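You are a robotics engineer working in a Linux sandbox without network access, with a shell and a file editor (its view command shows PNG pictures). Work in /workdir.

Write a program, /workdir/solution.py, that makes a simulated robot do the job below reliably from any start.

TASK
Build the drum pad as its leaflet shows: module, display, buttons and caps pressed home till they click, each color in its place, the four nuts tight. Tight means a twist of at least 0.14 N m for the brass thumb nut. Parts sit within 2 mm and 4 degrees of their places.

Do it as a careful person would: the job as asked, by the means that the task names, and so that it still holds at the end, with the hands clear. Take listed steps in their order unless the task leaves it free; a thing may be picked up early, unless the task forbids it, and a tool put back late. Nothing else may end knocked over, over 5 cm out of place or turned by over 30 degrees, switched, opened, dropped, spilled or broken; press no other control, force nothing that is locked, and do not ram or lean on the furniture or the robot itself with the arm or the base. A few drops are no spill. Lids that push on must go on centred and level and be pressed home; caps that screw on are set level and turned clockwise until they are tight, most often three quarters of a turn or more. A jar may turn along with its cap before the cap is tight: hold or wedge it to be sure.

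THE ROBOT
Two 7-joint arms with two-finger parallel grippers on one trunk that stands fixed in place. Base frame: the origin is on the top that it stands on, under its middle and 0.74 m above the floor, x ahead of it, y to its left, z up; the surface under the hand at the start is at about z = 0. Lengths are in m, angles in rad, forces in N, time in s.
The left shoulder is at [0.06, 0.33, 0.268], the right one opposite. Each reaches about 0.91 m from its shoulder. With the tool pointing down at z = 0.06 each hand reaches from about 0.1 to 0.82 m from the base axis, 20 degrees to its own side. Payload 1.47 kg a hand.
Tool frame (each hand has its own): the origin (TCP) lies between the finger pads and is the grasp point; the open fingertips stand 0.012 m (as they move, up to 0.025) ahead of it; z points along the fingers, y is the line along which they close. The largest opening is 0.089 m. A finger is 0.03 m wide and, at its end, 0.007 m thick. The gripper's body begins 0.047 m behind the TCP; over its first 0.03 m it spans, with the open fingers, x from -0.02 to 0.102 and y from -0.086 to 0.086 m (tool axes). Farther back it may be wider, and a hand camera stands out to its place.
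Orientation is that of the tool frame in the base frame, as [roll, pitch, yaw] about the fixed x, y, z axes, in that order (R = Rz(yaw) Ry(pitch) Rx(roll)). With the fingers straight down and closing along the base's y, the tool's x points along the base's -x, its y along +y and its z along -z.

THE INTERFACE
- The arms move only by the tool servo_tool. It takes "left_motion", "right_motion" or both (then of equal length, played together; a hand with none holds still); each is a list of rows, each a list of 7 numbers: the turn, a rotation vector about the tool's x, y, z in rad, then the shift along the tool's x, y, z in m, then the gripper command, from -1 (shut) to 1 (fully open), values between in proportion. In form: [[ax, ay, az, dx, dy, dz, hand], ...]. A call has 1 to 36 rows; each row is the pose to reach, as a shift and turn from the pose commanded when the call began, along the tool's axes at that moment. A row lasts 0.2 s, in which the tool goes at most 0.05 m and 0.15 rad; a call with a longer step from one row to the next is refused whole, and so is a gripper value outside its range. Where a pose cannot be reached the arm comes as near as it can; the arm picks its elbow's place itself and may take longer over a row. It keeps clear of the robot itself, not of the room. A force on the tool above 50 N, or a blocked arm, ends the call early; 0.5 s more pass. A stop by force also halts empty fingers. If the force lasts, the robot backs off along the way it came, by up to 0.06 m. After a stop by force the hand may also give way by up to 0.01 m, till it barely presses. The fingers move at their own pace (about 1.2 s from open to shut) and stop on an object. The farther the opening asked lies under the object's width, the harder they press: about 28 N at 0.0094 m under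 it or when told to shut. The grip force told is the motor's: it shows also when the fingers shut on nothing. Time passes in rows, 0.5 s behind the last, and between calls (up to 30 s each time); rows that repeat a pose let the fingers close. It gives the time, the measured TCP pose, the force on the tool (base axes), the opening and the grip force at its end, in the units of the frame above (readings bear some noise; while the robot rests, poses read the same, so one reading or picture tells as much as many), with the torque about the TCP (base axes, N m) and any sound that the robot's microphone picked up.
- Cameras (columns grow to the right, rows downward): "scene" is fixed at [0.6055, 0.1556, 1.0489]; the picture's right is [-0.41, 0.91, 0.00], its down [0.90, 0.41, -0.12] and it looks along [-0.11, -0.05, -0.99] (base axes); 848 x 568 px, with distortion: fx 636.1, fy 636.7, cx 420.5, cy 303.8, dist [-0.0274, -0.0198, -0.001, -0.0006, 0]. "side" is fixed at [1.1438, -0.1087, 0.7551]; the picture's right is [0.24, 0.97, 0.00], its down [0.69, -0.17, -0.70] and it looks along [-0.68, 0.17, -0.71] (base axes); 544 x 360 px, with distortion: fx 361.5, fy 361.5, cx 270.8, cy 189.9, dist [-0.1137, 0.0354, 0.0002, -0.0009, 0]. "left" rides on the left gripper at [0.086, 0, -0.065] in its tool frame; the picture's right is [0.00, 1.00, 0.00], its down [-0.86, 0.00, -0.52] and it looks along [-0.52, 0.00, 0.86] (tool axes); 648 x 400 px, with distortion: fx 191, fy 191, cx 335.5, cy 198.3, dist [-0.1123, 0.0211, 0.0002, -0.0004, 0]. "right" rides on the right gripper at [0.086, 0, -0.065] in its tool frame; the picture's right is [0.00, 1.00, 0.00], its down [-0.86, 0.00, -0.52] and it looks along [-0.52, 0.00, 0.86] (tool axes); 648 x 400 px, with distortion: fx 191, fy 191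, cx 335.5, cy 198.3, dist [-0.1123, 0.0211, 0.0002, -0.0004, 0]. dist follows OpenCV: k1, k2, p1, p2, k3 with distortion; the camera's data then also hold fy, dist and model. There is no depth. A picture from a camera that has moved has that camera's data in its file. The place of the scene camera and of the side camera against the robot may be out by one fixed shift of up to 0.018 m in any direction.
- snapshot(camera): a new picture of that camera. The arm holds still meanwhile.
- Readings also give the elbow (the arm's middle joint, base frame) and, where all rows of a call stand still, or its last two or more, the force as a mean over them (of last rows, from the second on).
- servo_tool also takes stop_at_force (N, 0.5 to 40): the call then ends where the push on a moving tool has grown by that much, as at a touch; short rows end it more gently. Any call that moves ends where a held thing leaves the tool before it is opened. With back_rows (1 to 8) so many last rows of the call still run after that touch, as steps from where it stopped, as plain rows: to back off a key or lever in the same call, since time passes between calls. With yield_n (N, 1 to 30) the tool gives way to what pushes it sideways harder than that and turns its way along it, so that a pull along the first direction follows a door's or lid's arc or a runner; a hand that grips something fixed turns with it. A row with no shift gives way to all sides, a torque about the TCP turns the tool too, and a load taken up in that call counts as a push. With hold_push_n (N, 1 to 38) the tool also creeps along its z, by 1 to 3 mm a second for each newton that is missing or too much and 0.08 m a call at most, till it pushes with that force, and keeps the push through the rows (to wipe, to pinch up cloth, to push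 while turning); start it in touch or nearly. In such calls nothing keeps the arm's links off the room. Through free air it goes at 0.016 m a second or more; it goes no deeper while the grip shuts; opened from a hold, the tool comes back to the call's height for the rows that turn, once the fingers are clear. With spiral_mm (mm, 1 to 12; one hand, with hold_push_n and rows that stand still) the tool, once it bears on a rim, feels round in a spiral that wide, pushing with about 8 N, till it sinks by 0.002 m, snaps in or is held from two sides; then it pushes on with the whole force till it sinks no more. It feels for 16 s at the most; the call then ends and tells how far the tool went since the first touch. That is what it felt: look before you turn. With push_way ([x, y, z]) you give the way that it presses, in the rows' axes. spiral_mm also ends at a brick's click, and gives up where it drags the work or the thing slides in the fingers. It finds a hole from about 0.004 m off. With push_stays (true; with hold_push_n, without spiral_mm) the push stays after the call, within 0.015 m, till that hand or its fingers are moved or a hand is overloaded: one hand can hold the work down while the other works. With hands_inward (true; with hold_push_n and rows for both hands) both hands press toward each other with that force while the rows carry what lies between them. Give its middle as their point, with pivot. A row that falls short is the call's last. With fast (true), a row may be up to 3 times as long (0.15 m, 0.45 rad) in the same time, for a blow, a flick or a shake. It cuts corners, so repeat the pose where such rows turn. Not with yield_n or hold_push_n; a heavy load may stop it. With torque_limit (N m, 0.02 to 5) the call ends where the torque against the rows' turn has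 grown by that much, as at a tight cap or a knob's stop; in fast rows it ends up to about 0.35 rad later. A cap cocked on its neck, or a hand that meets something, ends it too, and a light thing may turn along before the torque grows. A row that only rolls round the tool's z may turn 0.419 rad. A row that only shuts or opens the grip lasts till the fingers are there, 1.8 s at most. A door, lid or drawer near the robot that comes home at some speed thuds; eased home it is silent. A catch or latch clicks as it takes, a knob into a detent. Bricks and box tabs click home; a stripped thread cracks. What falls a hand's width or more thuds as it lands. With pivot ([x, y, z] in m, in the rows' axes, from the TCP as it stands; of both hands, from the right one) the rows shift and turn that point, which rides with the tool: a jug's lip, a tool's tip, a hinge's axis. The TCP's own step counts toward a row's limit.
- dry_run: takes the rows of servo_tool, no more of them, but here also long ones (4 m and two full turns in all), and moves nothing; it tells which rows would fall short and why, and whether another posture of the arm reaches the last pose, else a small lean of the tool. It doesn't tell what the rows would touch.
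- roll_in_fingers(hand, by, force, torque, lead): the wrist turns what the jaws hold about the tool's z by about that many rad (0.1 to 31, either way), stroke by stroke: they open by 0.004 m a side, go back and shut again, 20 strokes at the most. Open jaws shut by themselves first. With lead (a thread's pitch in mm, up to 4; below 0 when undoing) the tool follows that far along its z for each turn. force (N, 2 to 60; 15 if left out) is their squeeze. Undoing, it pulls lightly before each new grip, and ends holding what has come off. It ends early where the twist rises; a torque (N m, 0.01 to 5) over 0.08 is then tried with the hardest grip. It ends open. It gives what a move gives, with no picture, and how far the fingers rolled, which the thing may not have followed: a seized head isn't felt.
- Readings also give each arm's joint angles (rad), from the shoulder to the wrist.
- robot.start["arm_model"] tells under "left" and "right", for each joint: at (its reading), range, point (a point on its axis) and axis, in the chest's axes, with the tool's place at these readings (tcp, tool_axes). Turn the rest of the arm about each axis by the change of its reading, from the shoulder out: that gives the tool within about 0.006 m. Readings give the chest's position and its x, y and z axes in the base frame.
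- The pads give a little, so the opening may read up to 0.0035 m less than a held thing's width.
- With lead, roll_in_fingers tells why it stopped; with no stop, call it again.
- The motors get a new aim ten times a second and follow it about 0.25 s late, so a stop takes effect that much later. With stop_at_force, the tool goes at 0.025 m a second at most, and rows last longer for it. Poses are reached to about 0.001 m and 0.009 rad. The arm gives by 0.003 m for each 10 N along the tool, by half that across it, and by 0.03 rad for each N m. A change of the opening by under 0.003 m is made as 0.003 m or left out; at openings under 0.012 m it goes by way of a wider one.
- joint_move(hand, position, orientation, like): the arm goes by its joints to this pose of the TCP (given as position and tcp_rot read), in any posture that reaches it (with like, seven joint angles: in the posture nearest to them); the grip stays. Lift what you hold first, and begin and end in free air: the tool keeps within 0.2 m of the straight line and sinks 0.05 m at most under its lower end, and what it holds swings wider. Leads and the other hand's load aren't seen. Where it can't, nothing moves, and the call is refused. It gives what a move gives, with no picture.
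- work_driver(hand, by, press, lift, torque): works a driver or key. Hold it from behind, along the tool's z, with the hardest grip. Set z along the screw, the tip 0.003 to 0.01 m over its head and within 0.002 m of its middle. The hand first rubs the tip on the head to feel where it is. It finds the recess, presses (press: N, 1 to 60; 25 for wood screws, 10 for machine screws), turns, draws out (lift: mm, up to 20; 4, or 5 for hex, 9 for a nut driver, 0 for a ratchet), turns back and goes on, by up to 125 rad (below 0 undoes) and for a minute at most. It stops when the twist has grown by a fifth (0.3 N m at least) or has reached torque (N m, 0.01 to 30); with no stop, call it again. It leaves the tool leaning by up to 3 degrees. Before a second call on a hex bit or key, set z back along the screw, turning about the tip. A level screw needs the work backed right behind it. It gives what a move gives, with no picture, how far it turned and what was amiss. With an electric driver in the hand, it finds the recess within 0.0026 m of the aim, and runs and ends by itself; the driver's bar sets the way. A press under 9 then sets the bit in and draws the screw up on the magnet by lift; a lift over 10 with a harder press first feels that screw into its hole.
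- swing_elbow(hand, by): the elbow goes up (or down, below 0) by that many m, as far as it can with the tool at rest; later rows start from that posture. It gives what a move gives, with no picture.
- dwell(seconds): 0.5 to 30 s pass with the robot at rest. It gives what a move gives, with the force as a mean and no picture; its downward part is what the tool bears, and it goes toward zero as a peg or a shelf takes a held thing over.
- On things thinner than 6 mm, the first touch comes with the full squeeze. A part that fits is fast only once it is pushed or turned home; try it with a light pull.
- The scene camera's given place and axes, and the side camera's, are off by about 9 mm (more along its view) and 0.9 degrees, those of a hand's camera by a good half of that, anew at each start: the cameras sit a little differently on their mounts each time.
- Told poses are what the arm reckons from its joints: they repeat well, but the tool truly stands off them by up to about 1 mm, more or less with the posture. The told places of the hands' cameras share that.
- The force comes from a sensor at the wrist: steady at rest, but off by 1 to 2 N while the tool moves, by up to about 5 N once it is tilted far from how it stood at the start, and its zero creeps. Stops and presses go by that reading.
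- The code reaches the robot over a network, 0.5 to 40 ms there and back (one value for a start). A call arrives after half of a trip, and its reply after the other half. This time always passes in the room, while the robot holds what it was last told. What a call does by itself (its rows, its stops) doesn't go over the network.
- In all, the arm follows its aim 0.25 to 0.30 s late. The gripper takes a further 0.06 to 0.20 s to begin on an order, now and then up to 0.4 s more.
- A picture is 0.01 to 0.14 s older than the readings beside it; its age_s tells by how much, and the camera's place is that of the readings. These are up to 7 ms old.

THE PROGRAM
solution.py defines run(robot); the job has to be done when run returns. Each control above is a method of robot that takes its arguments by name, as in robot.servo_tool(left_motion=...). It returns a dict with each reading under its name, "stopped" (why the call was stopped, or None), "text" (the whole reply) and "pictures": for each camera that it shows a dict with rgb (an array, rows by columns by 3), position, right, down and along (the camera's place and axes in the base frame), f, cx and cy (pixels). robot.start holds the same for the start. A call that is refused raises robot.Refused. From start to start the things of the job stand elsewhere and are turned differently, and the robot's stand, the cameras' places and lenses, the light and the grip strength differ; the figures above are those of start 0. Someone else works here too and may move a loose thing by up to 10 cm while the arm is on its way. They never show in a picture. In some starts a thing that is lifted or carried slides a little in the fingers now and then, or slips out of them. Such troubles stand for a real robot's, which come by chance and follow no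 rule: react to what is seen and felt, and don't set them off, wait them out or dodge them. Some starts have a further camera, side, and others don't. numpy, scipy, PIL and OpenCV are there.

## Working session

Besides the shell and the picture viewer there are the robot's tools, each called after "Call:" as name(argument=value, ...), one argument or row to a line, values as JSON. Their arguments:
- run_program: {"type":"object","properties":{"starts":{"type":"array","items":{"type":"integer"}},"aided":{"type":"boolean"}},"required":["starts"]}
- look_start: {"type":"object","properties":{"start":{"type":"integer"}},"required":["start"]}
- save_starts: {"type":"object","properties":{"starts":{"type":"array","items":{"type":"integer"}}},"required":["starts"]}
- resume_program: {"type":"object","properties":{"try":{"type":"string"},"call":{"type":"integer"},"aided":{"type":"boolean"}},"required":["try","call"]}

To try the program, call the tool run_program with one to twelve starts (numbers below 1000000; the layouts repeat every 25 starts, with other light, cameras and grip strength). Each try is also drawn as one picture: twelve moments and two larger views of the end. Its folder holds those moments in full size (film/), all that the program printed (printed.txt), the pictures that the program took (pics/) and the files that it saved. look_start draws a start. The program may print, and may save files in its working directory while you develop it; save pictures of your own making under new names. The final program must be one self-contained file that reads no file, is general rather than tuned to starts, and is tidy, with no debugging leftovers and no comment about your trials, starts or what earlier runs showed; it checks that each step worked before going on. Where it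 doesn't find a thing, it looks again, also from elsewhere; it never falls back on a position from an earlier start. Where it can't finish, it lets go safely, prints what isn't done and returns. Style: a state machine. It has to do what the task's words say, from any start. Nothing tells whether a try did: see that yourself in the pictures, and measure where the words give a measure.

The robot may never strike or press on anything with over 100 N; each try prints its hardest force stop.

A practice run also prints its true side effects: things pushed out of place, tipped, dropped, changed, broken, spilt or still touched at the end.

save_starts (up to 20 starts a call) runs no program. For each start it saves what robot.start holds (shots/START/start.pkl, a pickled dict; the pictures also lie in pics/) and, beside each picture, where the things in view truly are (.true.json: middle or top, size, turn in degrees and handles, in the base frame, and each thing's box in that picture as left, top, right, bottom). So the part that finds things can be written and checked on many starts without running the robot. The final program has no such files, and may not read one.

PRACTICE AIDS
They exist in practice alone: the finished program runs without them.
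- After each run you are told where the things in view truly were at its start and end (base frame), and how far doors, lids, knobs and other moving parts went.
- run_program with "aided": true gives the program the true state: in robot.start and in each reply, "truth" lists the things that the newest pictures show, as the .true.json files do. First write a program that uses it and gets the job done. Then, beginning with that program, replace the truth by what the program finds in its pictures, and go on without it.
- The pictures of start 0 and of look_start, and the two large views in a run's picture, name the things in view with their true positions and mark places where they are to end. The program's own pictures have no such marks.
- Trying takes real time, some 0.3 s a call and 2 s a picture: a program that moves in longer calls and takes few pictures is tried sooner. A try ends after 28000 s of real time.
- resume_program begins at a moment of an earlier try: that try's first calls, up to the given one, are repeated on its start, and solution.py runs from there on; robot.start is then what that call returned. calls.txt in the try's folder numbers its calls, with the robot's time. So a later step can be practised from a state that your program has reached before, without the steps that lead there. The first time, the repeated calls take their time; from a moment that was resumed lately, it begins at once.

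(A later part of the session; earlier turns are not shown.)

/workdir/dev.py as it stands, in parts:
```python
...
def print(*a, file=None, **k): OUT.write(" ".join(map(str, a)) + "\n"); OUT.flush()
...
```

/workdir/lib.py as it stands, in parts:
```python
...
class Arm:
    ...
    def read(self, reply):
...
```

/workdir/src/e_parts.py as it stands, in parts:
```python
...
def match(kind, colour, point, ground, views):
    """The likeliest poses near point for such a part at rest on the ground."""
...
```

```bash
cd /workdir && cat src/b_kit.py; cat dev.py
```

```text
# ------------------------------------------------------------------------------------------------
# The kit. Its frames have u to the right and v upward in the leaflet's view from above.
# ------------------------------------------------------------------------------------------------

MAT = 9 * MM
BUTTON_HOLES = [(u, v) for v in (-8, -50) for u in (-72, -24, 24, 72)]
SHAFTS = [(u, 52) for u in (-72, -38, 38, 72)]
STUDS = [(-100, -72), (100, 72), (100, -72), (-100, 72)]
PINS = [(-48, -29), (48, -29), (78, 19)]


def is_purple(rgb):
    r, g, b = np.moveaxis(rgb, -1, 0)
    return ((b > 1.25 * g + 6) & (r > 1.05 * g + 3) & (b > r)).astype(np.float32)


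def is_green(rgb):
    r, g, b = np.moveaxis(rgb, -1, 0)
    return ((g > 1.25 * r + 4) & (g > 1.1 * b + 4)).astype(np.float32)


def is_charcoal(rgb):
    g = rgb[..., 1]
    return ((np.ptp(rgb, axis=-1) < 0.3 * g + 6) & (g < 135)).astype(np.float32)


def block(u, v, width, depth, low, high):
    """A box given in mm, as its lowest and its highest corner."""
    return np.array([(u - width / 2, v - depth / 2, low),
                     (u + width / 2, v + depth / 2, high)]) * MM


def reverse(edges):
    return edges * [1, 1, 1, -1, -1, -1]


def riser(spacing, length):
    return [block(side * spacing, 0, 10, length, 0, 23) for side in (-1, 1)] + [
        block(0, 0, 2 * spacing, 14, 0, 16)]


class Panel:
    """One of the three large things. Its origin is the middle of its top, which rests at rest."""

    def __init__(self, size, rest, tint, face, edges, blocks, stand=()):
        self.size, self.rest, self.tint = np.array(size) * MM, rest * MM, tint
        self.face, self.edges = np.vstack(face)[:, :3], np.vstack(edges)
        self.blocks, self.stand = blocks, stand

    def covers(self, pose, points, margin=0.0):
        return (np.abs(pose.local(points)[..., :2]) < self.size / 2 + margin).all(-1)


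PANELS = {
    "case": Panel(
        (220, 164), 49, is_purple, [frame(0, 0, 0, 195, 140, 6, 5)],
        [frame(0, 0, 0, 219.7, 163.6, 18, 14), frame(0, 0, 0, 212.1, 156, 14, 10),
         frame(0, 0, -30.6, 148.9, 99.4, 14, 10)] + [ring(u, v, -28, 4.6, 8) for u, v in PINS],
        [block(0, 0, 220, 164, -40, -31)] + [block(u, v, 6, 6, -40, 15) for u, v in STUDS]
        + [block(u, v, 11, 11, -40, 0) for u, v in STUDS]
        + [block(u, 0, 4, 164, -40, 0) for u in (-108, 108)]
        + [block(0, v, 220, 4, -40, 0) for v in (-80, 80)]),
    "board": Panel(
        (180, 132), 25, is_green, [frame(0, 0, 0, 165, 70, 6, 3), frame(0, -10, 0, 90, 40, 3, 1)],
        [frame(0, 0, 0, 179.4, 131.4, 16, 12)] + [ring(u, v, 0, 2.5, 6) for u, v in PINS]
        + [frame(u + side, v, 0, 6.6, 10.6, 1, 2) for u, v in BUTTON_HOLES for side in (-5, 5)],
        [block(0, 0, 180, 132, -2, 0), block(0, 16, 20, 20, 0, 16), block(-54, 19, 36, 8, 0, 9),
         block(0, 52, 20, 8, 0, 11.6)] + [block(u, v, 13, 13, 0, 8) for u, v in SHAFTS]
        + [block(u, v, 6, 6, 0, 42) for u, v in SHAFTS], riser(55, 96)),
    "plate": Panel(
        (220, 164), 27, is_charcoal,
        [frame(0, 0, 0, 195, 150, 6, 5), frame(0, 0, 0, 100, 55, 4, 0)],
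        [frame(0, 0, 0, 219.6, 163.6, 16, 12), ring(0, 52, 0, 16.6, 20)]
        + [ring(u, v, 0, 12.1, 14) for u, v in BUTTON_HOLES]
        + [ring(u, v, 0, 4.7, 6) for u, v in SHAFTS],
        [block(0, 0, 220, 164, -4, 0)], riser(48, 122)),
}
MAT_BLOCK = block(0, -35.5, 856, 307, 0, 9)
LEAFLET = np.array([(-211, 0, 2), (211, 0, 2), (211, 146, 268), (-211, 146, 268)])
LEAFLET_EDGES = np.vstack([line(LEAFLET[k - 1], LEAFLET[k], 20) for k in range(4)])
LEAFLET_BLOCKS = [block(0, 146, 422, 292 * (1 - k / 14), 0, 268 * (k + 1) / 14) for k in range(14)]


class Shape:
    """A small part, about its middle: drums (radius, from, to) in mm, and marks on its two ends.

    Seen from outside, every edge has the part's own colour on its left.
    """

    def __init__(self, height, drums, top=(), bottom=(), box=None, bevel=0, holes=()):
        self.height, self.box, self.holes = height * MM, box, holes
        down = np.r_[0, 0, self.height / 2, 0, 0, 0]
        skin = [ring(0, 0, z, r, int(r * 2.5))[:, :3] for radius, low, high in drums
                for z in np.linspace(low, high, int((high - low) / 3) + 2) for r in (radius, 4)]
        self.skin = np.vstack(skin + ([box_points(*np.array(box) * MM, 3 * MM)] if box else []))
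        self.skin -= down[:3]
        drums = [(radius, max(low, bevel), min(high, height - bevel))
                 for radius, low, high in drums]
        self.drums = (np.reshape(drums, (-1, 3)) - [0, height / 2, height / 2]) * MM
        self.top, self.bottom = (np.reshape(marks, (-1, 6)) - down for marks in (top, bottom))
        rims = [(ring(0, 0, z, radius, int(radius * 1.8)) - down, way * UP)
                for radius, *ends in drums for z, way in zip(ends, (-1, 1))]
        self.rims = np.vstack([np.zeros((0, 9))] + [
            np.c_[rim, np.cross(rim[:, 3:], UP) + way] for rim, way in rims])

    def edges(self, eye):
        """The edges that show from eye, in the part's frame, and which of them part two colours."""
        rows = [self.rims]
        for radius, low, high in self.drums:
            half = np.arccos(min(1, radius / np.hypot(*eye[:2])))
            count = int((high - low) / (3.5 * MM) * np.hypot(*unit(eye)[:2]) + 0.5)
            for share in (-1, -0.5, -0.17, 0.17, 0.5, 1) if self.holes else (-1, 1):
                out = level(heading(eye) + share * half)
                rows += [[np.r_[radius * out + UP * z, UP, out]]
                         for z in low + (high - low) * (np.arange(count) + 0.5) / max(count, 1)]
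        points, tangents, outward = np.hsplit(np.vstack(rows), 3)
        rays = (points + 0.2 * MM * outward - eye)[:, None]
        enter, leave = np.sort((self.drums[:, 1:] - eye[2]) / (rays[..., 2:] + 1e-12), axis=2).T
        nearest = (-(rays[..., :2] @ eye[:2]) / ((rays[..., :2] ** 2).sum(2) + 1e-12)).T

        def free(limit):
            share = np.clip(nearest, enter, np.minimum(leave, limit)).T
            gap = np.linalg.norm(eye[:2] + share[..., None] * rays[..., :2], axis=2)
            return ((gap > self.drums[:, 0]) | (enter.T > limit)).all(1)

        sense = np.sign((np.cross(tangents, eye - points) * outward).sum(1, keepdims=True))
        marks = np.vstack([self.top[unit(eye - self.top[:, :3])[:, 2] > 0.2],
                           self.bottom[unit(eye - self.bottom[:, :3])[:, 2] < -0.2]])
        return (np.vstack([np.c_[points, tangents * sense][free(1)], marks]),
                np.r_[free(9)[free(1)], np.ones(len(marks), bool)])

    def depth(self, axes):
        """How far it reaches below its middle when turned so."""
        return -float((self.skin @ axes[2]).min())


SHAPES = {
    "button": Shape(38.5, [(11.6, 0, 26.5), (14.4, 26.5, 30.8), (11.1, 30.8, 38.5)], bevel=0.7),
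    "cap": Shape(17.6, [(9.2, 0, 17.6)], bottom=ring(0, 0, 0, 3.3, 8), bevel=0.9, holes=(-1,)),
    "nut": Shape(13, [(6.2, 0, 3.8), (9.8, 3.8, 13)], reverse(ring(0, 0, 13, 2.7, 6)),
                 ring(0, 0, 0, 2.7, 6), bevel=0.1, holes=(-1, 1)),
    "display": Shape(20, [(14.8, 9.2, 18.4)], reverse(np.vstack([
        ring(0, 0, 20.1, 13.5, 16)[np.r_[:10, 14:16]], frame(0, -10.5, 20.7, 9.6, 5.5, 5, 4)])),
        box=[(-13, -7, 0), (13, 7, 20)]),
    "module": Shape(14, [], np.vstack([
        frame(0, 0, 11.1, 46.1, 20.1, 12, 4), reverse(frame(4, 0, 12, 9, 9, 3, 3)),
        reverse(frame(-18.6, 0, 14.1, 8, 8, 3, 3)[:9])]), box=[(-23, -10, 0), (23, 10, 12)]),
}
KINDS = {"red": ("button", "cap"), "green": ("button", "cap"), "white": ("button",),
         "blue": ("button", "cap", "module"), "yellow": ("button", "cap"), "brass": ("nut",),
         "slate": ("display",)}


class Fit:
    """How a kind of part is held and fitted, in mm and N.

    width is what the fingers span on a band around the height waist, and neck what they span when
    they hold it for fitting, with their tips at the height tips. foot is its seat's height above
    the table. It meets its seat entry above that, and has found its way in if the force probe
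    takes it below mouth.
    """

    def __init__(self, width, waist, band, neck, tips, foot, entry, mouth, probe):
        self.width, self.waist, self.band = width * MM, waist * MM, band * MM
        self.neck, self.tips = neck * MM, tips * MM
        self.foot, self.entry, self.mouth = foot * MM, entry * MM, mouth * MM
        self.probe = probe


FITS = {"board": Fit(20, 10, 16, 20, 5, 23, 7, 3, 8),
        "module": Fit(20, 7, 0, 20, 4, 25, 9.5, 7, 20),
        "display": Fit(30, 14.5, 0, 30, 10, 31, 6.5, 4, 14),
        "plate": Fit(24, 2, 4, 24, 0, 49, 18, 5.5, 8),
        "nut": Fit(19.4, 8.4, 9, 19.4, 3.5, 53, 11, 8, 8),
        "button": Fit(28.8, 28.6, 4, 22.2, 31.8, 26, 27, 6, 12),
        "cap": Fit(18.4, 8.8, 9, 18.4, 6, 55, 12, 8, 12)}


class Step:
    """A step of the leaflet: what is fitted, and its place in the case's frame."""

    def __init__(self, kind, colour=None, at=(0, 0)):
        self.kind, self.colour, self.at = kind, colour, at
        top = ({"board": 25 * MM, "plate": 53 * MM}[kind] if kind in PANELS
               else FITS[kind].foot + SHAPES[kind].height / 2)
        self.place = Pose((at[0] * MM, at[1] * MM, top - PANELS["case"].rest))

    def __str__(self):
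        return f"the {self.colour} {self.kind} at {self.at}" if self.colour else f"the {self.kind}"


ROW = ("red", "yellow", "green", "blue")
STEPS = ([Step("board"), Step("module", "blue", (-54, 19)), Step("display", "slate", (0, 52)),
          Step("plate")] + [Step("nut", "brass", at) for at in STUDS]
         + [Step("button", *s) for s in zip(ROW + ("white", "white", "red", "blue"), BUTTON_HOLES)]
         + [Step("cap", *s) for s in zip(ROW, SHAFTS)])


# ------------------------------------------------------------------------------------------------
# The hand
# ------------------------------------------------------------------------------------------------

FULL_OPENING = 0.089
PAD = 15 * MM
MOUNT = Pose((0.0863, 0, -0.065), np.array([[0, 1, 0], [-0.85574, 0, -0.5174],
                                            [-0.5174, 0, 0.85574]]).T)
MOUNT_SPREAD = np.array([0.005, 0.005, 0.005, 0.01, 0.01, 0.01, 0.001])
FINGERTIPS = np.vstack([edge for side in (-1, 1) for edge in (
    line((15, side * 46, 10.8), (15, side * 51.3, 10.8), 2),
    line((15, side * 51.6, 10), (15, side * 51.6, -5), 4),
    line((10, side * 44.35, 10.3), (-15, side * 44.35, 10.3), 4),
    line((-15, side * 44.35, 8), (-15, side * 44.35, -15), 4))])


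def tip_lead(opening):
    """How far the fingertips stand ahead of the TCP."""
    return float(np.interp(opening / MM, [0, 20, 30, 45, 60, 75, 89],
                           [24.4, 25.4, 25.1, 23.5, 21, 17.3, 12.5])) * MM


def hand_boxes(opening):
    """The hand as boxes in the tool frame: pads, fingers, links, palm, camera, body and wrist."""
    inner, tip = opening / 2 / MM, tip_lead(opening) / MM
    halves = [((-15, inner, tip - 19), (15, inner + 6.5, tip)),
              ((-16, inner, tip - 40), (16, inner + 12, tip - 19)),
              ((-18, inner, -47), (18, inner + 34, tip - 44))]
    boxes = [((x0, side * y0, z0), (x1, side * y1, z1))
             for (x0, y0, z0), (x1, y1, z1) in halves for side in (-1, 1)]
    boxes += [((-21, -66 - inner / 2, -80), (21, 66 + inner / 2, -47)),
              ((66, -22, -95), (103, 22, -47)),
              ((-38, -60, -150), (38, 60, -80))]
    return np.array(boxes) * MM


@functools.lru_cache(64)
def hand_skin(opening):
    """Points on the hand. All but the pads have a margin around them."""
    margins = np.array([0, 0, 1, 1, 3, 3, 3, 3, 3]) * MM
    spacings = np.array([5, 5, 8, 8, 12, 12, 15, 13, 22]) * MM
    boxes = zip(hand_boxes(opening), margins, spacings)
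    return np.vstack([box_points(low - margin, high + margin, spacing)
                      for (low, high), margin, spacing in boxes])




# ---- development only: recorder ----
import pickle, time, traceback, os
OUT = open('out.txt', 'w')
np.set_printoptions(suppress=True, linewidth=200)
def log(*a):
    print(*[np.round(x, 4) if isinstance(x, (np.ndarray, float)) else x for x in a], file=OUT, flush=True)
def print(*a, file=None, **k): OUT.write(" ".join(map(str, a)) + "\n"); OUT.flush()
def things(o):
    T=o.get('truth',[]);return T['things'] if isinstance(T,dict) else T
class Recorder:
    def __init__(s, robot):
        s._r = robot; s.start = robot.start; s.Refused = robot.Refused; s.f = open('rec.pkl', 'wb'); s.last = robot.start; s.n = 0; s.clock = 0; s.truth=[]
        pickle.dump(('start', {}, s.slim(robot.start)), s.f); s.t0 = time.time()
    def slim(s, o):
        o = dict(o)
        if o.get('pictures'): o['pictures'] = {c: {k: (cv2.imencode('.png', np.asarray(v,np.uint8))[1] if k == 'rgb' else v) for k, v in p.items()} for c, p in o['pictures'].items()}
        return o
    def __getattr__(s, name):
        def call(**kw):
            s.n += 1
            try:
                o = getattr(s._r, name)(**kw)
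            except s._r.Refused as e:
                pickle.dump((name, kw, ('refused', str(e))), s.f); s.f.flush(); log('  REFUSED', name, str(e)); raise
            pickle.dump((name, kw, s.slim(o)), s.f); s.f.flush(); s.last = o; s.clock = o.get('clock', s.clock)
            if name == 'snapshot': s.truth = things(o)
            ex = {k[:22]+(k[-9:] if 'leant' in k else ''): str(v)[:100].replace('the force on the tool changed by as much as','F').replace(' (right hand)','').replace(' (left hand)','') for k, v in o.items() if v is not None and not k.startswith('stopped in') and not (name=='swing_elbow' and 'out of reach' in k) and k not in ('text', 'taken', 'pictures', 'truth', 'clock', 'chest position', 'chest axes') and not k.startswith(('left_', 'right_', 'left joints', 'right joints', 'hardest', 'stops so'))}
            side = kw.get('hand') or ('left' if 'left_motion' in kw else 'right')
            opts = {k: v for k, v in kw.items() if not k.endswith('motion') and k not in ('fast','position','orientation','like','hand')}
            if name != 'snapshot': log('     #%d %.1f %s %s n%d' % (s.n, s.clock, side[0], name[:5], len(kw.get(side + '_motion', []))), (np.array(o[side + '_position']) * 1000).round(1), 'w%.1f' % (o[side + '_gripper_width'] * 1000), 'F', o[side + '_ft_force'], 'Tz', o[side + '_ft_torque'][2], 'q3', o[side + '_joint angles'][2], opts or '', ex or '')
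            else: log('     #%d look' % s.n, kw['camera'])
            return o
        return call
def desc(p):
    if not p:return 'NONE'
    a=pointing_angles(p.pick.R);b=pointing_angles(p.put.R)
    return '%s %s c%.1f pick(l%d r%d) put(l%d R%.2f)'%(p.arm.side[0],'FIT' if p.final else 'stage',p.cost,a[1]/DEG,a[2]/DEG,b[1]/DEG,apart(p.put.p,p.arm.shoulder))
def versus(robot, pose, word):
    T=[t for t in robot.truth if word in t['name']]
    if not T: return ''
    t=min(T,key=lambda t:np.linalg.norm(pose.p-t['centre']));e=(pose.p-t['centre'])/MM
    return '' if np.linalg.norm(e)>25 else 'ERR %s tilt %.1f/%s yaw %.2f'%(e.round(2),pose.tilt/DEG,t['tilt'],wrap(pose.yaw-t['yaw']*DEG)/DEG)
class Saver(pickle.Pickler):
    def persistent_id(s, o):
        if isinstance(o, Recorder): return 'robot'
        if isinstance(o, Relief): return 'relief'
class Loader(pickle.Unpickler):
    def persistent_load(s, k): return s.robot if k == 'robot' else None
    def find_class(s, m, n): return globals()[n] if n in globals() and not m.startswith(('numpy','builtins','copy')) else super().find_class(m, n)
def load_job(path, robot):
    L = Loader(open(path, 'rb')); L.robot = robot; job, name = L.load()
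    if job.bench:
        job.bench.update()
        for p in job.bench.loose+job.bench.fitted+[job.part]:
            if p:p.shape=SHAPES[p.kind]
    return job, name
STATES = [n for n in ('survey choose search inspect take_panel put_back fit_panel check_panel take_part set_down fit_part fasten press screw check_nut recover finish').split() if hasattr(Job, n)]
def instrument():
    import sys, types
    if __name__ not in sys.modules or getattr(sys.modules[__name__], 'Job', None) is not Job:
        m = types.ModuleType(__name__); m.__dict__.update(globals()); sys.modules[__name__] = m
    os.makedirs('st', exist_ok=True)
    def wrapped(name, f):
        def state(job):
            r = job.robot
            if name not in ('choose','fasten'):
                log('STATE #%d %.1f %s %s wall %d' % (r.n, r.clock, name, job.step, time.time() - r.t0))
                with open('st/%d_%s.pkl' % (r.n, name), 'wb') as o: Saver(o).dump((job, name))
            if globals().get('STOP') and STOP(job, name): return None
            try: nxt = f(job)
            except Setback as e: log('SETBACK', job.step, e); raise
            if name == 'survey': log('  parts', len(job.bench.loose), 'bias', [(a.bias/MM).round(1) for a in job.arms])
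            if name == 'inspect' and job.part: log('  part sc %.2f lead %.2f tilt %d' % (job.part.score, job.part.lead, job.part.pose.tilt / DEG), desc(job.plan), versus(r, job.part.pose, job.part.kind))
            return nxt
        return state
    for n in STATES: setattr(Job, n, wrapped(n, getattr(Job, n)))
    f0 = Job.lower_in
    def lower_in(job, *a):
        k = job.step.kind
        log('  held', (job.held.p / MM).round(2), (turn_vector((job.seat*job.held.inverse()).R@job.plan.put.R.T) / DEG).round(2), versus(job.robot, job.arm.pose * job.held, k))
        for n in job.bench.mounted: log('  ', n, versus(job.robot, job.bench.panels[n], n))
        try: return f0(job, *a)
        finally: log('  height %.1f' % (job.height() / MM), 'clicked', job.arm.clicked, 'xy', (job.arm.pose.R.T@((job.arm.pose * job.held).p - job.seat.p) / MM).round(2)[:2])
    Job.lower_in = lower_in
    f2 = globals()['in_fingers']
    def in_fingers(part, view):
        o = f2(part, view); log('  in_fingers', (part.pose.step_to(o) * [1000,1000,1000,57.3,57.3,57.3]).round(1)[[0,5]]); return o
    globals()['in_fingers'] = in_fingers
    f3 = Arm.press
    def press(arm, forces, floor):
        n = arm.robot.n; f3(arm, forces, floor); log('  pressed calls', arm.robot.n - n, 'over floor %.1f' % ((arm.pose.p[2] - floor) / MM), arm.clicked)
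    Arm.press = press
    f1 = globals()['fit_edges']
    def fit_edges(*a, **k):
        o = f1(*a, **k); log('  fit_edges n%d share %.2f' % (len(a[0]), o[1]), (a[1].step_to(o[0]) * [1000,1000,1000,57.3,57.3,57.3]).round(2)); return o
    globals()['fit_edges'] = fit_edges
def run(robot):
    robot = Recorder(robot); instrument()
    try:
        if globals().get('RESUME'):
            job, name = load_job(RESUME, robot); robot.n = int(os.path.basename(RESUME).split('_')[0])
            job.survey = getattr(job, name); job.run()
        else:
            job = Job(robot)
            if globals().get('PREP'): PREP(job)
            job.run()
    except Exception: log(traceback.format_exc()); raise
    log('END', robot.clock, 'real', int(time.time() - robot.t0), 'rss', __import__('resource').getrusage(0).ru_maxrss // 1024, len(job.todo))
```

```bash
cd /workdir && cat > t82.py <<'E'
import glob,re,sys
kind=sys.argv[1]
for d in sorted(glob.glob('runs/0[23]*_start*')):
    if int(d[5:8])<int(sys.argv[2]):continue
    try:L=open(d+'/out.txt').read().splitlines()
    except Exception:continue
    on=False;s=''
    for l in L:
        if l.startswith('STATE'):
            if on and s:print(d[5:].replace('_start',' '),s)
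            on=('fit_part' in l and kind in l);s=''
        elif on:
            m=re.match(r'  in_fingers (.*)',l)
            if m:s+='if'+re.sub(' +',' ',m[1])
            m=re.match(r'  held (\[.*?\]) (\[.*?\]) ERR (\[.*?\]) tilt (\S+) yaw (\S+)',l)
            if m:s+=' E'+re.sub(' +',' ',m[3])+' y'+m[5]
            m=re.match(r'   board ERR \[ *(\S+) +(\S+).*yaw (\S+)',l)
            if m:s+=' B[%s %s] y%s |'%m.groups()
            m=re.match(r'  pressed calls \d+ over floor (\S+) (\w)',l)
            if m:s+=' '+m[1]+('*' if m[2]=='T' else '')
            if l.startswith('SETBACK'):s+=' SETBACK'
E
python3 t82.py module 21; cat src/e_parts.py | sed -n '/^def in_fingers/,$p'
```

```text
021 70 if[0.8 0.4] E[ 0.24 0.64 -0. ] y-0.35 B[0.26 -0.04] y-0.04 | 3.5*
021 71 if[ 0.1 -0.4] E[-0.11 0.46 -0.11] y0.41 B[-0.68 -0.39] y-0.16 | 2.5*
021 72 if[0. 0.4] E[ 0.51 -0.08 -0.29] y-0.63 B[0.59 -0.07] y0.02 | 2.3*
021 73 if[ 0.5 -0.5] E[-0.38 -0.42 0.11] y0.41 B[0.12 -0.] y0.01 | 2.0*
021 74 if[-0.5 -0.5] E[-0.18 0.39 -0.5 ] y0.54 B[-0.07 -0.19] y0.08 | 3.0*
021 77 if[0.9 0.9] E[-0.8 0.79 0.1 ] y-0.99 B[0.28 -0.18] y-0.14 | 2.3*
021 80 if[ 0.2 -0.2] E[-0.17 0.18 -0.31] y0.26 B[0.28 0.58] y0.18 | 2.0*
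021 81 if[ 0.3 -1.5] E[ 0.03 1.49 -0.19] y1.23 B[0.38 0.45] y0.44 | 9.9 9.9 9.8 9.8 10.1 1.8*
021 84 if[-0.5 -0.6] E[-0.35 -0.27 -0.5 ] y0.54 B[-0.03 -0.06] y-0.06 | 1.7*
021 92 if[-0.5 -0.4] E[-0.33 -0.8 -0.2 ] y0.43 B[-0.53 -0.18] y-0.02 | 3.1*
023 70 if[-0.1 0.6] E[ 0.34 0.41 -0.11] y-0.46 B[0.4 0.03] y0.00 | 8.3
028 102 if[-0.1 1.5] E[0.16 0.29 0.19] y-1.67 B[0.55 0.36] y-0.17 | 9.1 1.8*
028 103 if[-0.4 -0.8] E[ 0.17 -0.87 -0.31] y0.71 B[-0.04 -0.68] y-0.16 | 2.2*
028 106 if[-0.3 -1. ] E[ 0.17 -0.93 -0.29] y1.10 B[0.17 -0.25] y-0.11 | 2.5*
028 111 if[-0. 0.3] E[-0.16 -0.26 -0.3 ] y-0.53 B[-1.1 -0.48] y-0.01 | 4.1*
028 112 if[-0.1 0.3] E[ 0.32 0.42 -0.4 ] y-0.24 B[0.56 -0.21] y0.16 | 2.2*
028 113 if[0.5 1.3] E[ 0.02 0.79 -0.3 ] y-1.22 B[0.08 -0.01] y-0.11 | 2.1*
028 114 if[-0.2 -0.8] E[-0.52 -0.29 -0.01] y0.73 B[-0.41 0.64] y0.09 | 3.4*
028 117 if[ 0.1 -0.4] E[-0.67 0.71 -0. ] y0.64 B[-1.77 0.29] y0.22 | 2.1*
028 118 if[-0. -0.2] E[-0.07 -0.32 -0.49] y0.09 B[-0.56 -0.32] y-0.12 | 2.2*
028 127 if[-0.3 1.4] E[ 0.03 0.23 -0.39] y-1.57 B[1.12 -0.03] y-0.06 | 9.4 9.4 2.3*
030 127 if[2.5 1.1] SETBACK
030 127 if[-0.1 1.6] E[ 0.47 0.18 -0.59] y-1.74 B[0.86 -0.43] y-0.13 | 9.2 9.3 10.3 9.1 9.2 9.1 9.4
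030 127 if[-0.2 0. ] E[ 0.71 -0.84 -0.5 ] y-2.04 B[0.2 -0.46] y-0.05 | 6.5
030 200 if[-1.1 1.4] E[-0.48 0.57 -0.49] y-1.32 B[-0.38 0.01] y0.05 | 9.2 12.2 10.8 9.7 10.4 10.2 10.2
030 200 if[ 2.6 -3.1] SETBACK
030 202 if[0.7 1. ] E[ 0.05 0.81 -0.7 ] y-1.22 B[-0.1 0.42] y0.04 | 9.4 5.2*
030 204 if[ 0.3 -0.1] E[0.03 0.19 0.21] y-0.11 B[0.43 0.02] y-0.07 | 2.2*
030 206 if[0.1 1.9] E[ 0.01 0.76 -0. ] y-1.97 B[-0.37 0.91] y0.15 | 9.4 9.7 9.5 9.7 9.2 9.4 9.7
030 206 if[-0.3 -2.1] E[ 0.18 0.66 -0.51] y0.12 B[-0.41 1.02] y0.07 | 1.9*
030 214 if[-0.1 -0.6] E[ 0.48 -0.16 -0.81] y0.19 B[0.45 0.31] y0.10 | 3.5*
030 215 if[-0.2 0.1] E[ 0.43 -0.01 0.51] y-0.29 B[0.57 0.31] y-0.04 | 2.5*
030 217 if[-0.1 0. ] E[ 0.12 0.1 -0.4 ] y0.18 B[-0.04 -0.36] y0.05 | 3.5*
030 218 if[0.1 0.1] E[-0.46 -0.92 -0.59] y0.09 B[-0.87 -0.3] y-0.11 | 2.1*
030 221 if[-0.1 -0.3] E[ 0.43 -0.5 -0.89] y0.19 B[1.06 -1.21] y-0.04 | 1.8*
def in_fingers(part, view):
    """The pose of a held part in the tool's frame, as the hand's view shows it."""
    views = [view.in_tool_frame()]
    fit = improve(part, views, GRASPED)
    if part.shape.holes:
        upturned = improve(part.at(part.pose * Pose(R=turn([np.pi, 0, 0]))), views, GRASPED)
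        fit = upturned if upturned.score > fit.score - 0.05 else fit
    reaches = (6, 4, 2.5, 1.5, 1) if part.shape.box else (4, 2.5, 1.5, 1)
    return polish(fit, views, 2 * GRASPED, reaches).pose


def attitudes(kind, askew):
    """The ways in which a part can rest on even ground, or askew against a step."""
    yaws = np.arange(0, 360, 15) * DEG
    if SHAPES[kind].box:
        leans = [turn(level(a) * 25 * DEG) for a in yaws[::4]] if askew else [np.eye(3)]
        return [lean @ turn(UP * a) for lean in leans for a in yaws]
    lying = (84, 65, 108) if kind == "button" else (90, 55, 125)
    tipped = ([(25, yaws[::3]), (155, yaws[::3]), (lying[1], yaws), (lying[2], yaws)] if askew
              else [(0, [0]), (180, [0]), (lying[0], yaws)])
    return [turn(UP * a) @ turn([0, tilt * DEG, 0]) for tilt, headings in tipped for a in headings]


def alike(a, b, angle=40 * DEG):
    """Whether two parts are of one kind and turned much the same way."""
    axes = slice(0 if a.shape.box else 2, 3)
    return a.kind == b.kind and (a.pose.R * b.pose.R).sum(0)[axes].min() > np.cos(angle)


def match(kind, colour, point, ground, views):
    """The likeliest poses near point for such a part at rest on the ground."""
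    shape = SHAPES[kind]
    size = np.abs(shape.skin).max()
    ticks = np.arange(-8, 9) * 2 * MM
    shifts = np.array([(x, y, 0, 0, 0, 0) for x in ticks for y in ticks
                       if np.hypot(x, y) < 0.6 * size + 2 * MM])
    levels = np.unique(ground(point + ring(0, 0, 0, size / MM + 6, 16)[:, :3]))
    fits = []
    for askew in (False, True)[:len(levels)]:
        rough = []
        for axes in attitudes(kind, askew):
            part = Part(kind, colour, Pose(point, axes).at_height(shape.depth(axes)))
            points = shifted_points(part, shape.skin[::3], shifts)
            rises = np.maximum((ground.widened(-3)(points) - points[..., 2]).max(1), levels[0])
            if not askew:
                rises = levels[np.abs(rises[:, None] - levels).argmin(1)]
            steps = shifts + np.outer(rises, [0, 0, 1, 0, 0, 0])
            scores = suit(part, views[:3], steps, True)
            rough.append(Part(kind, colour, part.pose.nudged(steps[scores.argmax()]), scores.max()))
        starts = []
        for part in sorted(rough, key=lambda part: -part.score):
            if len(starts) < 4 and part.score > 0.2 and not any(alike(part, s) for s in starts):
                starts.append(part)
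        for part in starts:
            part.freedom = ASKEW if askew else EVEN
            fit = improve(part, views, part.freedom, ground)
            fit.score -= 0.025 * askew
            if kind == "nut":
                fit.score -= np.mean([groove(fit, view) for view in views])
                fit.score -= 0.05 * (fit.pose.tilt < 35 * DEG)
            fits.append(fit)
    return fits


def match_seat(kind, colour, seat, ground, views):
    """The likeliest poses for such a part that has dropped into that seat."""
    part = Part(kind, colour, seat)
    part.freedom, part.floor = SEATED, ground.widened(-4)(seat.p) - MM
    return [improve(part.at(seat.raised(rise * MM)), views, SEATED) for rise in (1, 5, 9)]


def blobs(views, grid, cell):
    """Places on a grid of points where the views agree on a colour, the clearest first."""
    weights = [view.sees(grid) * sharpness(view, grid) ** 2 for view in views]
    pixels = [view.project(grid) for view in views]
    found = []
    for colour in KINDS:
        share = sum(w * view.tint(p, colour)
                    for view, w, p in zip(views, weights, pixels)) / (sum(weights) + 0.05)
        core = ndimage.gaussian_filter(share, 4 * MM / cell)
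        rise = core - 0.8 * ndimage.gaussian_filter(share, 20 * MM / cell)
        peaks = (rise == ndimage.maximum_filter(rise, int(18 * MM / cell))) & (rise > 0.2)
        found += list(zip(rise[peaks], itertools.repeat(colour), grid[peaks]))
    return sorted(found, key=lambda blob: -blob[0])


def identify(colour, point, ground, views, seats, laid):
    """The part of that colour near point, on the ground or in one of the free seats, or None."""
    fits = [fit for kind in KINDS[colour] for fit in match(kind, colour, point, ground, views)]
    fits += [fit for kind, seat in seats if kind in KINDS[colour] and apart(seat.p, point) < 0.02
             for fit in match_seat(kind, colour, seat, ground, views)]
    if not fits:
        return None
    for fit in fits:
        if laid and alike(fit, laid) and apart(fit.pose.p, laid.pose.p) < 0.025:
            fit.score += 0.1
    best = max(fits, key=lambda fit: fit.score)
    best.lead = best.score - max([fit.score for fit in fits if not alike(fit, best)], default=0)
    best = polish(turn_to_tab(best, views), views, best.freedom, (1.5, 1, 1))
    best.floor = -np.inf
    return best
```

```bash
cd /workdir && python3 t82.py display 21; sed -n '1,/^def in_fingers/p' src/e_parts.py
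```

```text
021 70 if[-0.9 -0.3] E[0.48 0.58 0.41] y0.38 B[-0.41 -0.02] y0.09 | 1.4*
021 71 if[-0.1 -0.2] E[-1.09 0.17 0.39] y1.05 B[-0.7 -0.44] y-0.02 | 1.4*
021 72 if[-0. 2.2] E[0.38 0.58 0.11] y-1.28 B[0.35 0.17] y-0.05 | 8.7 9.2 9.8 9.3 9.7 1.3*
021 73 if[-0.8 6.5] E[ 1.06 -0.53 -0.81] y-0.33 B[0.32 0.06] y0.03 | 1.1*
021 74 if[-0.1 0.9] E[-0.13 0.76 -0.09] y-0.77 B[-1.11 0.18] y0.19 | 8.1 9.6 9.3 8.4 1.3*
021 77 if[-0.1 1.1] E[-0.1 -0.16 0. ] y-1.23 B[-0.04 -0.08] y0.06 | 8.4 8.4 2.5
021 80 if[-0.7 8.3] E[-1.44 -0.69 -0.21] y0.68 B[-0.04 0.1] y0.15 | 9.0 9.0 9.3 1.0*
021 81 if[-0.2 2.6] E[ 0.16 -0.07 -0.51] y-1.04 B[-0.37 -0.08] y0.39 | 9.1 7.9 1.5*
021 84 if[-0.1 -0.7] E[-0.54 -0.04 -0.3 ] y-1.17 B[0.02 -0.47] y0.04 | 8.5 9.0 9.2 2.0*
021 92 if[ 0.2 -0.2] E[-0.53 -0.25 0.2 ] y-0.61 B[-0.3 -0.41] y-0.02 | 8.1 9.4 1.5*
023 70 if[-0.7 -1.7] E[ 0.71 0.81 -0.59] y0.59 B[-0.27 -0.39] y0.11 | 2.6
028 102 if[-0.7 0.5] E[0.02 0.27 0.19] y-0.70 B[0.4 -0.21] y-0.00 | 8.7 8.7 8.8 1.7*
028 103 if[-0. 1.3] E[ 0.26 -0.42 0.4 ] y-0.61 B[0.13 0.15] y0.04 | 1.7*
028 106 if[-0.3 -1. ] E[-0.16 0.05 0.19] y-0.32 B[-0.04 -0.23] y-0.13 | 8.9 8.8 1.1*
028 111 if[-0.3 0.1] E[ 0.09 -0.01 0.69] y-1.00 B[-0.88 0.25] y-0.02 | 2.2*
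028 112 if[-0.5 1. ] E[ 0.14 -0.35 0.1 ] y-1.00 B[0.62 -0.07] y0.10 | 8.0 8.8 8.5 2.6
028 113 if[-0.5 1.2] E[-0.4 -0.09 -0.21] y-1.30 B[-0.66 0.27] y-0.17 | 1.5*
028 114 if[-0.5 -0.9] E[-1.13 0.22 0.11] y0.78 B[-0.32 0.25] y0.13 | 1.9*
028 117 if[-0.5 0. ] E[-1.1 0.26 -0.11] y-0.75 B[-1.26 0.48] y0.15 | 1.0*
028 118 if[0.1 0.6] E[-0.16 -0.14 -0.3 ] y0.04 B[0.09 -0.35] y0.03 | 1.6*
028 127 if[-0.3 -1.6] E[0.85 0.15 0.3 ] y-0.32 B[0.53 0.06] y-0.59 | 8.3 9.3 9.7 1.6*
030 127 if[ 0. -1.5] E[ 0.04 -0.31 0. ] y-0.83 B[-0.04 -0.09] y-0.78 | 8.5 8.7 8.2 1.8*
030 202 if[-2.3 -4. ] SETBACK
030 202 if[-0.1 0.3] E[-0.41 0.4 0.11] y-0.41 B[0.09 0.42] y0.07 | 1.2*
030 204 if[-0. 1.2] E[ 0.04 -0.31 -0.01] y-0.02 B[0.58 -0.38] y0.29 | 1.8*
030 206 if[ 0.3 -0.4] E[-0.26 -0.32 0.01] y0.18 B[-0.05 0.67] y0.15 | 1.7*
030 214 if[-0.1 0.4] E[ 0.13 -0.23 -0.19] y-0.37 B[-0.12 -0.25] y0.12 | 1.4*
030 215 if[ -0.5 -10.8] E[ 0.38 0.08 -0.7 ] y-1.45 B[0.28 0.09] y0.25 | 8.7 9.3 9.3 8.9 1.5*
030 217 if[-0.3 -1.1] E[-0.78 0.09 0.39] y-0.79 B[-0.17 0.21] y0.10 | 8.2 9.1 -0.5
030 217 if[ -0.1 -10.9] E[-3.16 -0.4 0.09] y-179.98 B[-1.31 0.51] y0.13 | 10.2 10.1 10.0 9.9 10.0 9.9 9.8
030 217 if[0.2 2.1] E[-2.19 0.28 0.59] y177.92 B[-0.53 0.14] y0.20 | 10.0 9.7 9.9 9.9 9.9 9.9 9.6 9.9 9.7 9.9 9.7 SETBACK
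030 217 if[ 4. 15.2] SETBACK
030 218 if[ -0.5 -12.9] E[-0.56 -0.43 0.01] y0.86 B[-0.14 -0.21] y0.18 | 1.1*
030 221 if[-0.4 0.7] E[-0.73 0.45 -0.9 ] y-0.54 B[0.53 0.05] y0.08 | 8.4 8.6 2.6
# ------------------------------------------------------------------------------------------------
# Finding the small parts
# ------------------------------------------------------------------------------------------------

EVEN = np.array([1.2 * MM, 1.2 * MM, 1e-5, 1e-4, 1e-4, 0.1])
ASKEW = np.array([1.2 * MM, 1.2 * MM, 1.2 * MM, 0.12, 0.12, 0.12])
SEATED = np.array([0.6 * MM, 0.6 * MM, 1.5 * MM, 0.02, 0.02, 0.03])
GRASPED = np.array([1.2 * MM, 1e-5, 1e-5, 1e-4, 1e-4, 0.1])


class Part:
    """A small part as it was seen.

    score tells how well its shape suited the pictures, and lead by how much better than any other
    guess. freedom is how far a fit may move it, and nothing of it shows below the height floor.
    """

    def __init__(self, kind, colour, pose, score=0.0):
        self.kind, self.colour, self.pose, self.score = kind, colour, pose, score
        self.shape, self.freedom, self.lead, self.floor = SHAPES[kind], EVEN, 0.0, -np.inf

    def at(self, pose):
        moved = copy.copy(self)
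        moved.pose = pose
        return moved

    def edges(self, view):
        edges, bold = self.shape.edges(self.pose.local(view.camera.p))
        edges = placed(edges, self.pose)
        seen = view.sees(edges[:, :3]) & (edges[:, 2] > self.floor)
        return edges[seen], bold[seen]

    @property
    def skin(self):
        return self.pose(self.shape.skin)


def ramp(value, low, high):
    return np.clip((value - low) / (high - low), 0, 1).astype(np.float32)


def paint(view, mat):
    """Gives a view its layers: how much each pixel has each colour, and the edges' directions."""
    pixels = view.project(mat[view.sees(mat)])
    over_mat = np.zeros_like(view.clear)
    over_mat[tuple(pixels.T[::-1].astype(int))] = 1
    over_mat = cv2.morphologyEx(over_mat, cv2.MORPH_CLOSE, np.ones((11, 11)))
    wood = view.sample(pixels)
    wood = wood[(wood[:, 2] < 0.87 * wood[:, 1]) & (wood[:, 2] > 0.55 * wood[:, 1])
                & (wood[:, 0] > wood[:, 1]) & (wood[:, 0] < 1.4 * wood[:, 1]) & (wood[:, 0] < 250)]
    wood = np.median(wood / wood[:, 1:2], 0) if len(wood) > 40 else np.array([1.19, 1, 0.74])
    rgb = cv2.GaussianBlur(view.rgb, (0, 0), 0.6)
    r, g, b = np.moveaxis(np.log((rgb + 6) / (175 * wood + 6)).astype(np.float32), -1, 0)
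    a, c = r - g, b - g
    backdrop = cv2.medianBlur(view.rgb[..., 2].astype(np.uint8), 91 if view.arm else 61)
    gleam = np.log((rgb[..., 2] + 6) / (backdrop + 6.0))
    grey = ramp(c, 0.04, 0.13) * ramp(c, 0.6, 0.4) * ramp(abs(a + 0.1), 0.35, 0.2)
    gold = ramp(c, -0.12, -0.35) * ramp(a, -0.45, -0.3) * ramp(a + 0.2 * c, 0.3, 0.15)
    warm = ramp(a + 0.2 * c, -0.16, -0.06)
    blue = ramp(c, 0.36, 0.6) * ramp(a, -0.05, -0.25)
    tints = {
        "red": ramp(a, 0.2, 0.55) * ramp(c, -0.15, 0.05) * ramp(c, 0.7, 0.5),
        "green": ramp(a, -0.3, -0.6) * ramp(c, 0.25, 0.05), "blue": blue,
        "yellow": gold * (1 - 0.6 * warm), "brass": gold * (0.4 + 0.6 * warm),
        "white": grey * ramp(gleam + 0.5 * over_mat, 0.1, 0.33),
        "slate": np.maximum(blue, grey * ramp(gleam, -0.25, -0.6))}
    view.tints = {colour: (255 * tint).astype(np.uint8) for colour, tint in tints.items()}
    view.shade = g.copy()
    shades = np.stack([0.5 * g, a, 1.3 * c], -1)
    dx, dy = (cv2.Sobel(shades, -1, *order, scale=1 / 8) for order in ((1, 0), (0, 1)))
    field = np.stack([(dx * dx - dy * dy).sum(2), 2 * (dx * dy).sum(2)], -1)
    field /= np.linalg.norm(field, axis=2, keepdims=True) + 0.028 ** 2
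    view.fields = [cv2.GaussianBlur(field * view.clear[..., None], (0, 0), s) for s in (0.6, 1.5)]


def sharpness(view, point):
    """Pixels a mm at point, counting less toward the picture's rim."""
    local = view.camera.local(point)
    return view.focus[0] * MM / np.linalg.norm(local, axis=-1) * np.sqrt(abs(unit(local)[..., 2]))


def shifted_points(part, points, steps):
    """Points of the part after each small shift and turn of it."""
    reach = points @ part.pose.R.T
    return part.pose.p + steps[:, None, :3] + reach + np.cross(steps[:, None, 3:], reach)


def hole_merit(part, view, steps):
    """For each step, whether the end that faces the view is dark in its middle as it should be."""
    eye = unit(part.pose.local(view.camera.p))
    end = np.sign(eye[2])
    reach = around(5.5, 6) + UP * end * part.shape.height / 2
    points = shifted_points(part, reach, steps)
    shades = view.sample(view.project(points), view.shade)
    dark = ramp(np.median(shades[:, 1:], axis=1) - shades[:, 0], 0.08, 0.4)
    merit = 2 * dark - 1 if end in part.shape.holes else -dark
    return merit * ramp(abs(eye[2]), 0.25, 0.55) * view.sees(points[0]).all()


def suit(part, views, steps=np.zeros((1, 6)), blur=False):
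    """For each small shift and turn of the part, how well its edges suit the pictures."""
    total, weight = np.zeros(len(steps)), 1e-9
    for view in views:
        edges, bold = part.edges(view)
        if not bold.any():
            continue
        points, scale = edges[:, :3], sharpness(view, part.pose.p)
        ways = np.concatenate([np.broadcast_to(np.eye(3)[:, None], (3,) + points.shape),
                               np.cross(np.eye(3)[:, None], points - part.pose.p),
                               [edges[:, 3:], 0 * points]])
        pixels = view.project(points + 1e-4 * ways)
        slopes = (pixels[:7] - pixels[7]) / 1e-4
        normal = unit(slopes[6])[:, ::-1] * [1, -1]
        double = np.c_[normal[:, 0] ** 2 - normal[:, 1] ** 2, 2 * normal.prod(1)]
        pixels = pixels[7] + np.tensordot(steps, slopes[:6], 1)
        merit = np.einsum("sek,ek->s", view.sample(pixels, view.fields[blur]), double)
        for side in (1, -1):
            beside = pixels[:, bold] + side * (1.3 + 1.2 * scale * blur) * normal[bold]
            merit += side * view.tint(beside, part.colour).sum(1)
        middle = (pixels[:, bold] + pixels.mean(1, keepdims=True)) / 2
        merit += 0.5 * (view.tint(middle, part.colour) - 0.7).sum(1)
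        if part.shape.holes and not blur:
            merit += 5 * hole_merit(part, view, steps)
        total += merit * scale
        weight += (bold.sum() + 0.3 * (~bold).sum()) * scale
    return total / weight / 2


SCATTER = np.random.default_rng(0).standard_normal((5, 150, 6)) * np.sign(np.arange(150))[:, None]


def unrest(part, ground, steps):
    """For each step, by how much the part would sink into the ground or lack support."""
    points = shifted_points(part, part.shape.skin[::3], steps)
    sunk = (ground.widened(-3)(points) - points[..., 2]).max(1)
    gaps = points[..., 2] - ground.widened(3)(points)
    sides = [(points[0] - part.pose.p) @ level(a * 60 * DEG) > 2 * MM for a in range(6)]
    hanging = np.max([gaps[:, side].min(1) for side in sides], 0)
    return np.maximum(sunk - 0.8 * MM, 0) + np.maximum(hanging - MM, 0)


def improve(part, views, spread, ground=None):
    """The part moved, within a few times spread, to where it suits the pictures best."""
    def merit(steps, blur):
        scores = suit(part, views, steps, blur)
        return scores - 40 * unrest(part, ground, steps) if ground else scores

    for scatter, size in zip(SCATTER, (1, 0.7, 0.5, 0.3, 0.15)):
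        steps = scatter * spread * size
        if not part.shape.box:
            steps[:, 3:] -= np.outer(steps[:, 3:] @ part.pose.axis, part.pose.axis)
        part = part.at(part.pose.nudged(steps[np.argsort(-merit(steps, size > 0.5))[:5]].mean(0)))
    part.score = float(merit(np.zeros((1, 6)), False)[0])
    return part


def polish(part, views, freedom, reaches=(1.5, 1)):
    """The part fitted to a fraction of a pixel."""
    start = part.pose
    for reach in reaches:
        pose, edges = part.pose, [e[bold] for e, bold in map(part.edges, views)]
        traced = [view.trace(e, reach) for view, e in zip(views, edges)]
        points = [pose.local(e[:, :3]) for e in edges]
        moved = start.step_to(pose)

        def residuals(step):
            return np.concatenate([edge_misfit(view, pose.nudged(step)(p), t)
                                   for view, p, t in zip(views, points, traced)])

        part = part.at(pose.nudged(
            least_squares(residuals, 6, lambda s: (moved + s) / freedom, 0.5, 2)))
    return part


def turn_to_tab(part, views):
    """A display turned so that its gold tab lies where the pictures show it; others as they are."""
    if part.kind != "display":
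        return part
    angles = np.arange(-50, 50.1, 2) * DEG
    spots = part.pose(np.array([9, 10.5, 12])[:, None, None] * MM * level(angles - np.pi / 2)
                      + UP * (part.shape.height / 2 + 0.7 * MM))
    gold = np.full(len(angles), 1e-6)
    for view in views:
        r, _, b = np.moveaxis(view.sample(view.project(spots)), -1, 0)
        gold += np.maximum(r - 1.5 * b, 0).sum(0) * sharpness(view, part.pose.p)
    gold = ramp(gold / gold.max(), 0.3, 0.7)
    return part.at(part.pose * Pose.flat((0, 0, 0), gold @ angles / gold.sum()))


def groove(part, view):
    """How deep a dark ring shows on the near side of the part's top, as around a nut's collar."""
    eye = unit(part.pose.local(view.camera.p))
    ways = level(heading(eye) + np.linspace(-0.8, 0.8, 7))
    spots = np.arange(4, 8.6, 0.5)[:, None, None] * MM * ways + UP * part.shape.height / 2
    shades = view.sample(view.project(part.pose(spots)), view.shade).mean(1)
    rims = np.minimum(np.maximum.accumulate(shades), np.maximum.accumulate(shades[::-1])[::-1])
    return (rims - shades).max() * (eye[2] > 0.3)


def in_fingers(part, view):
```

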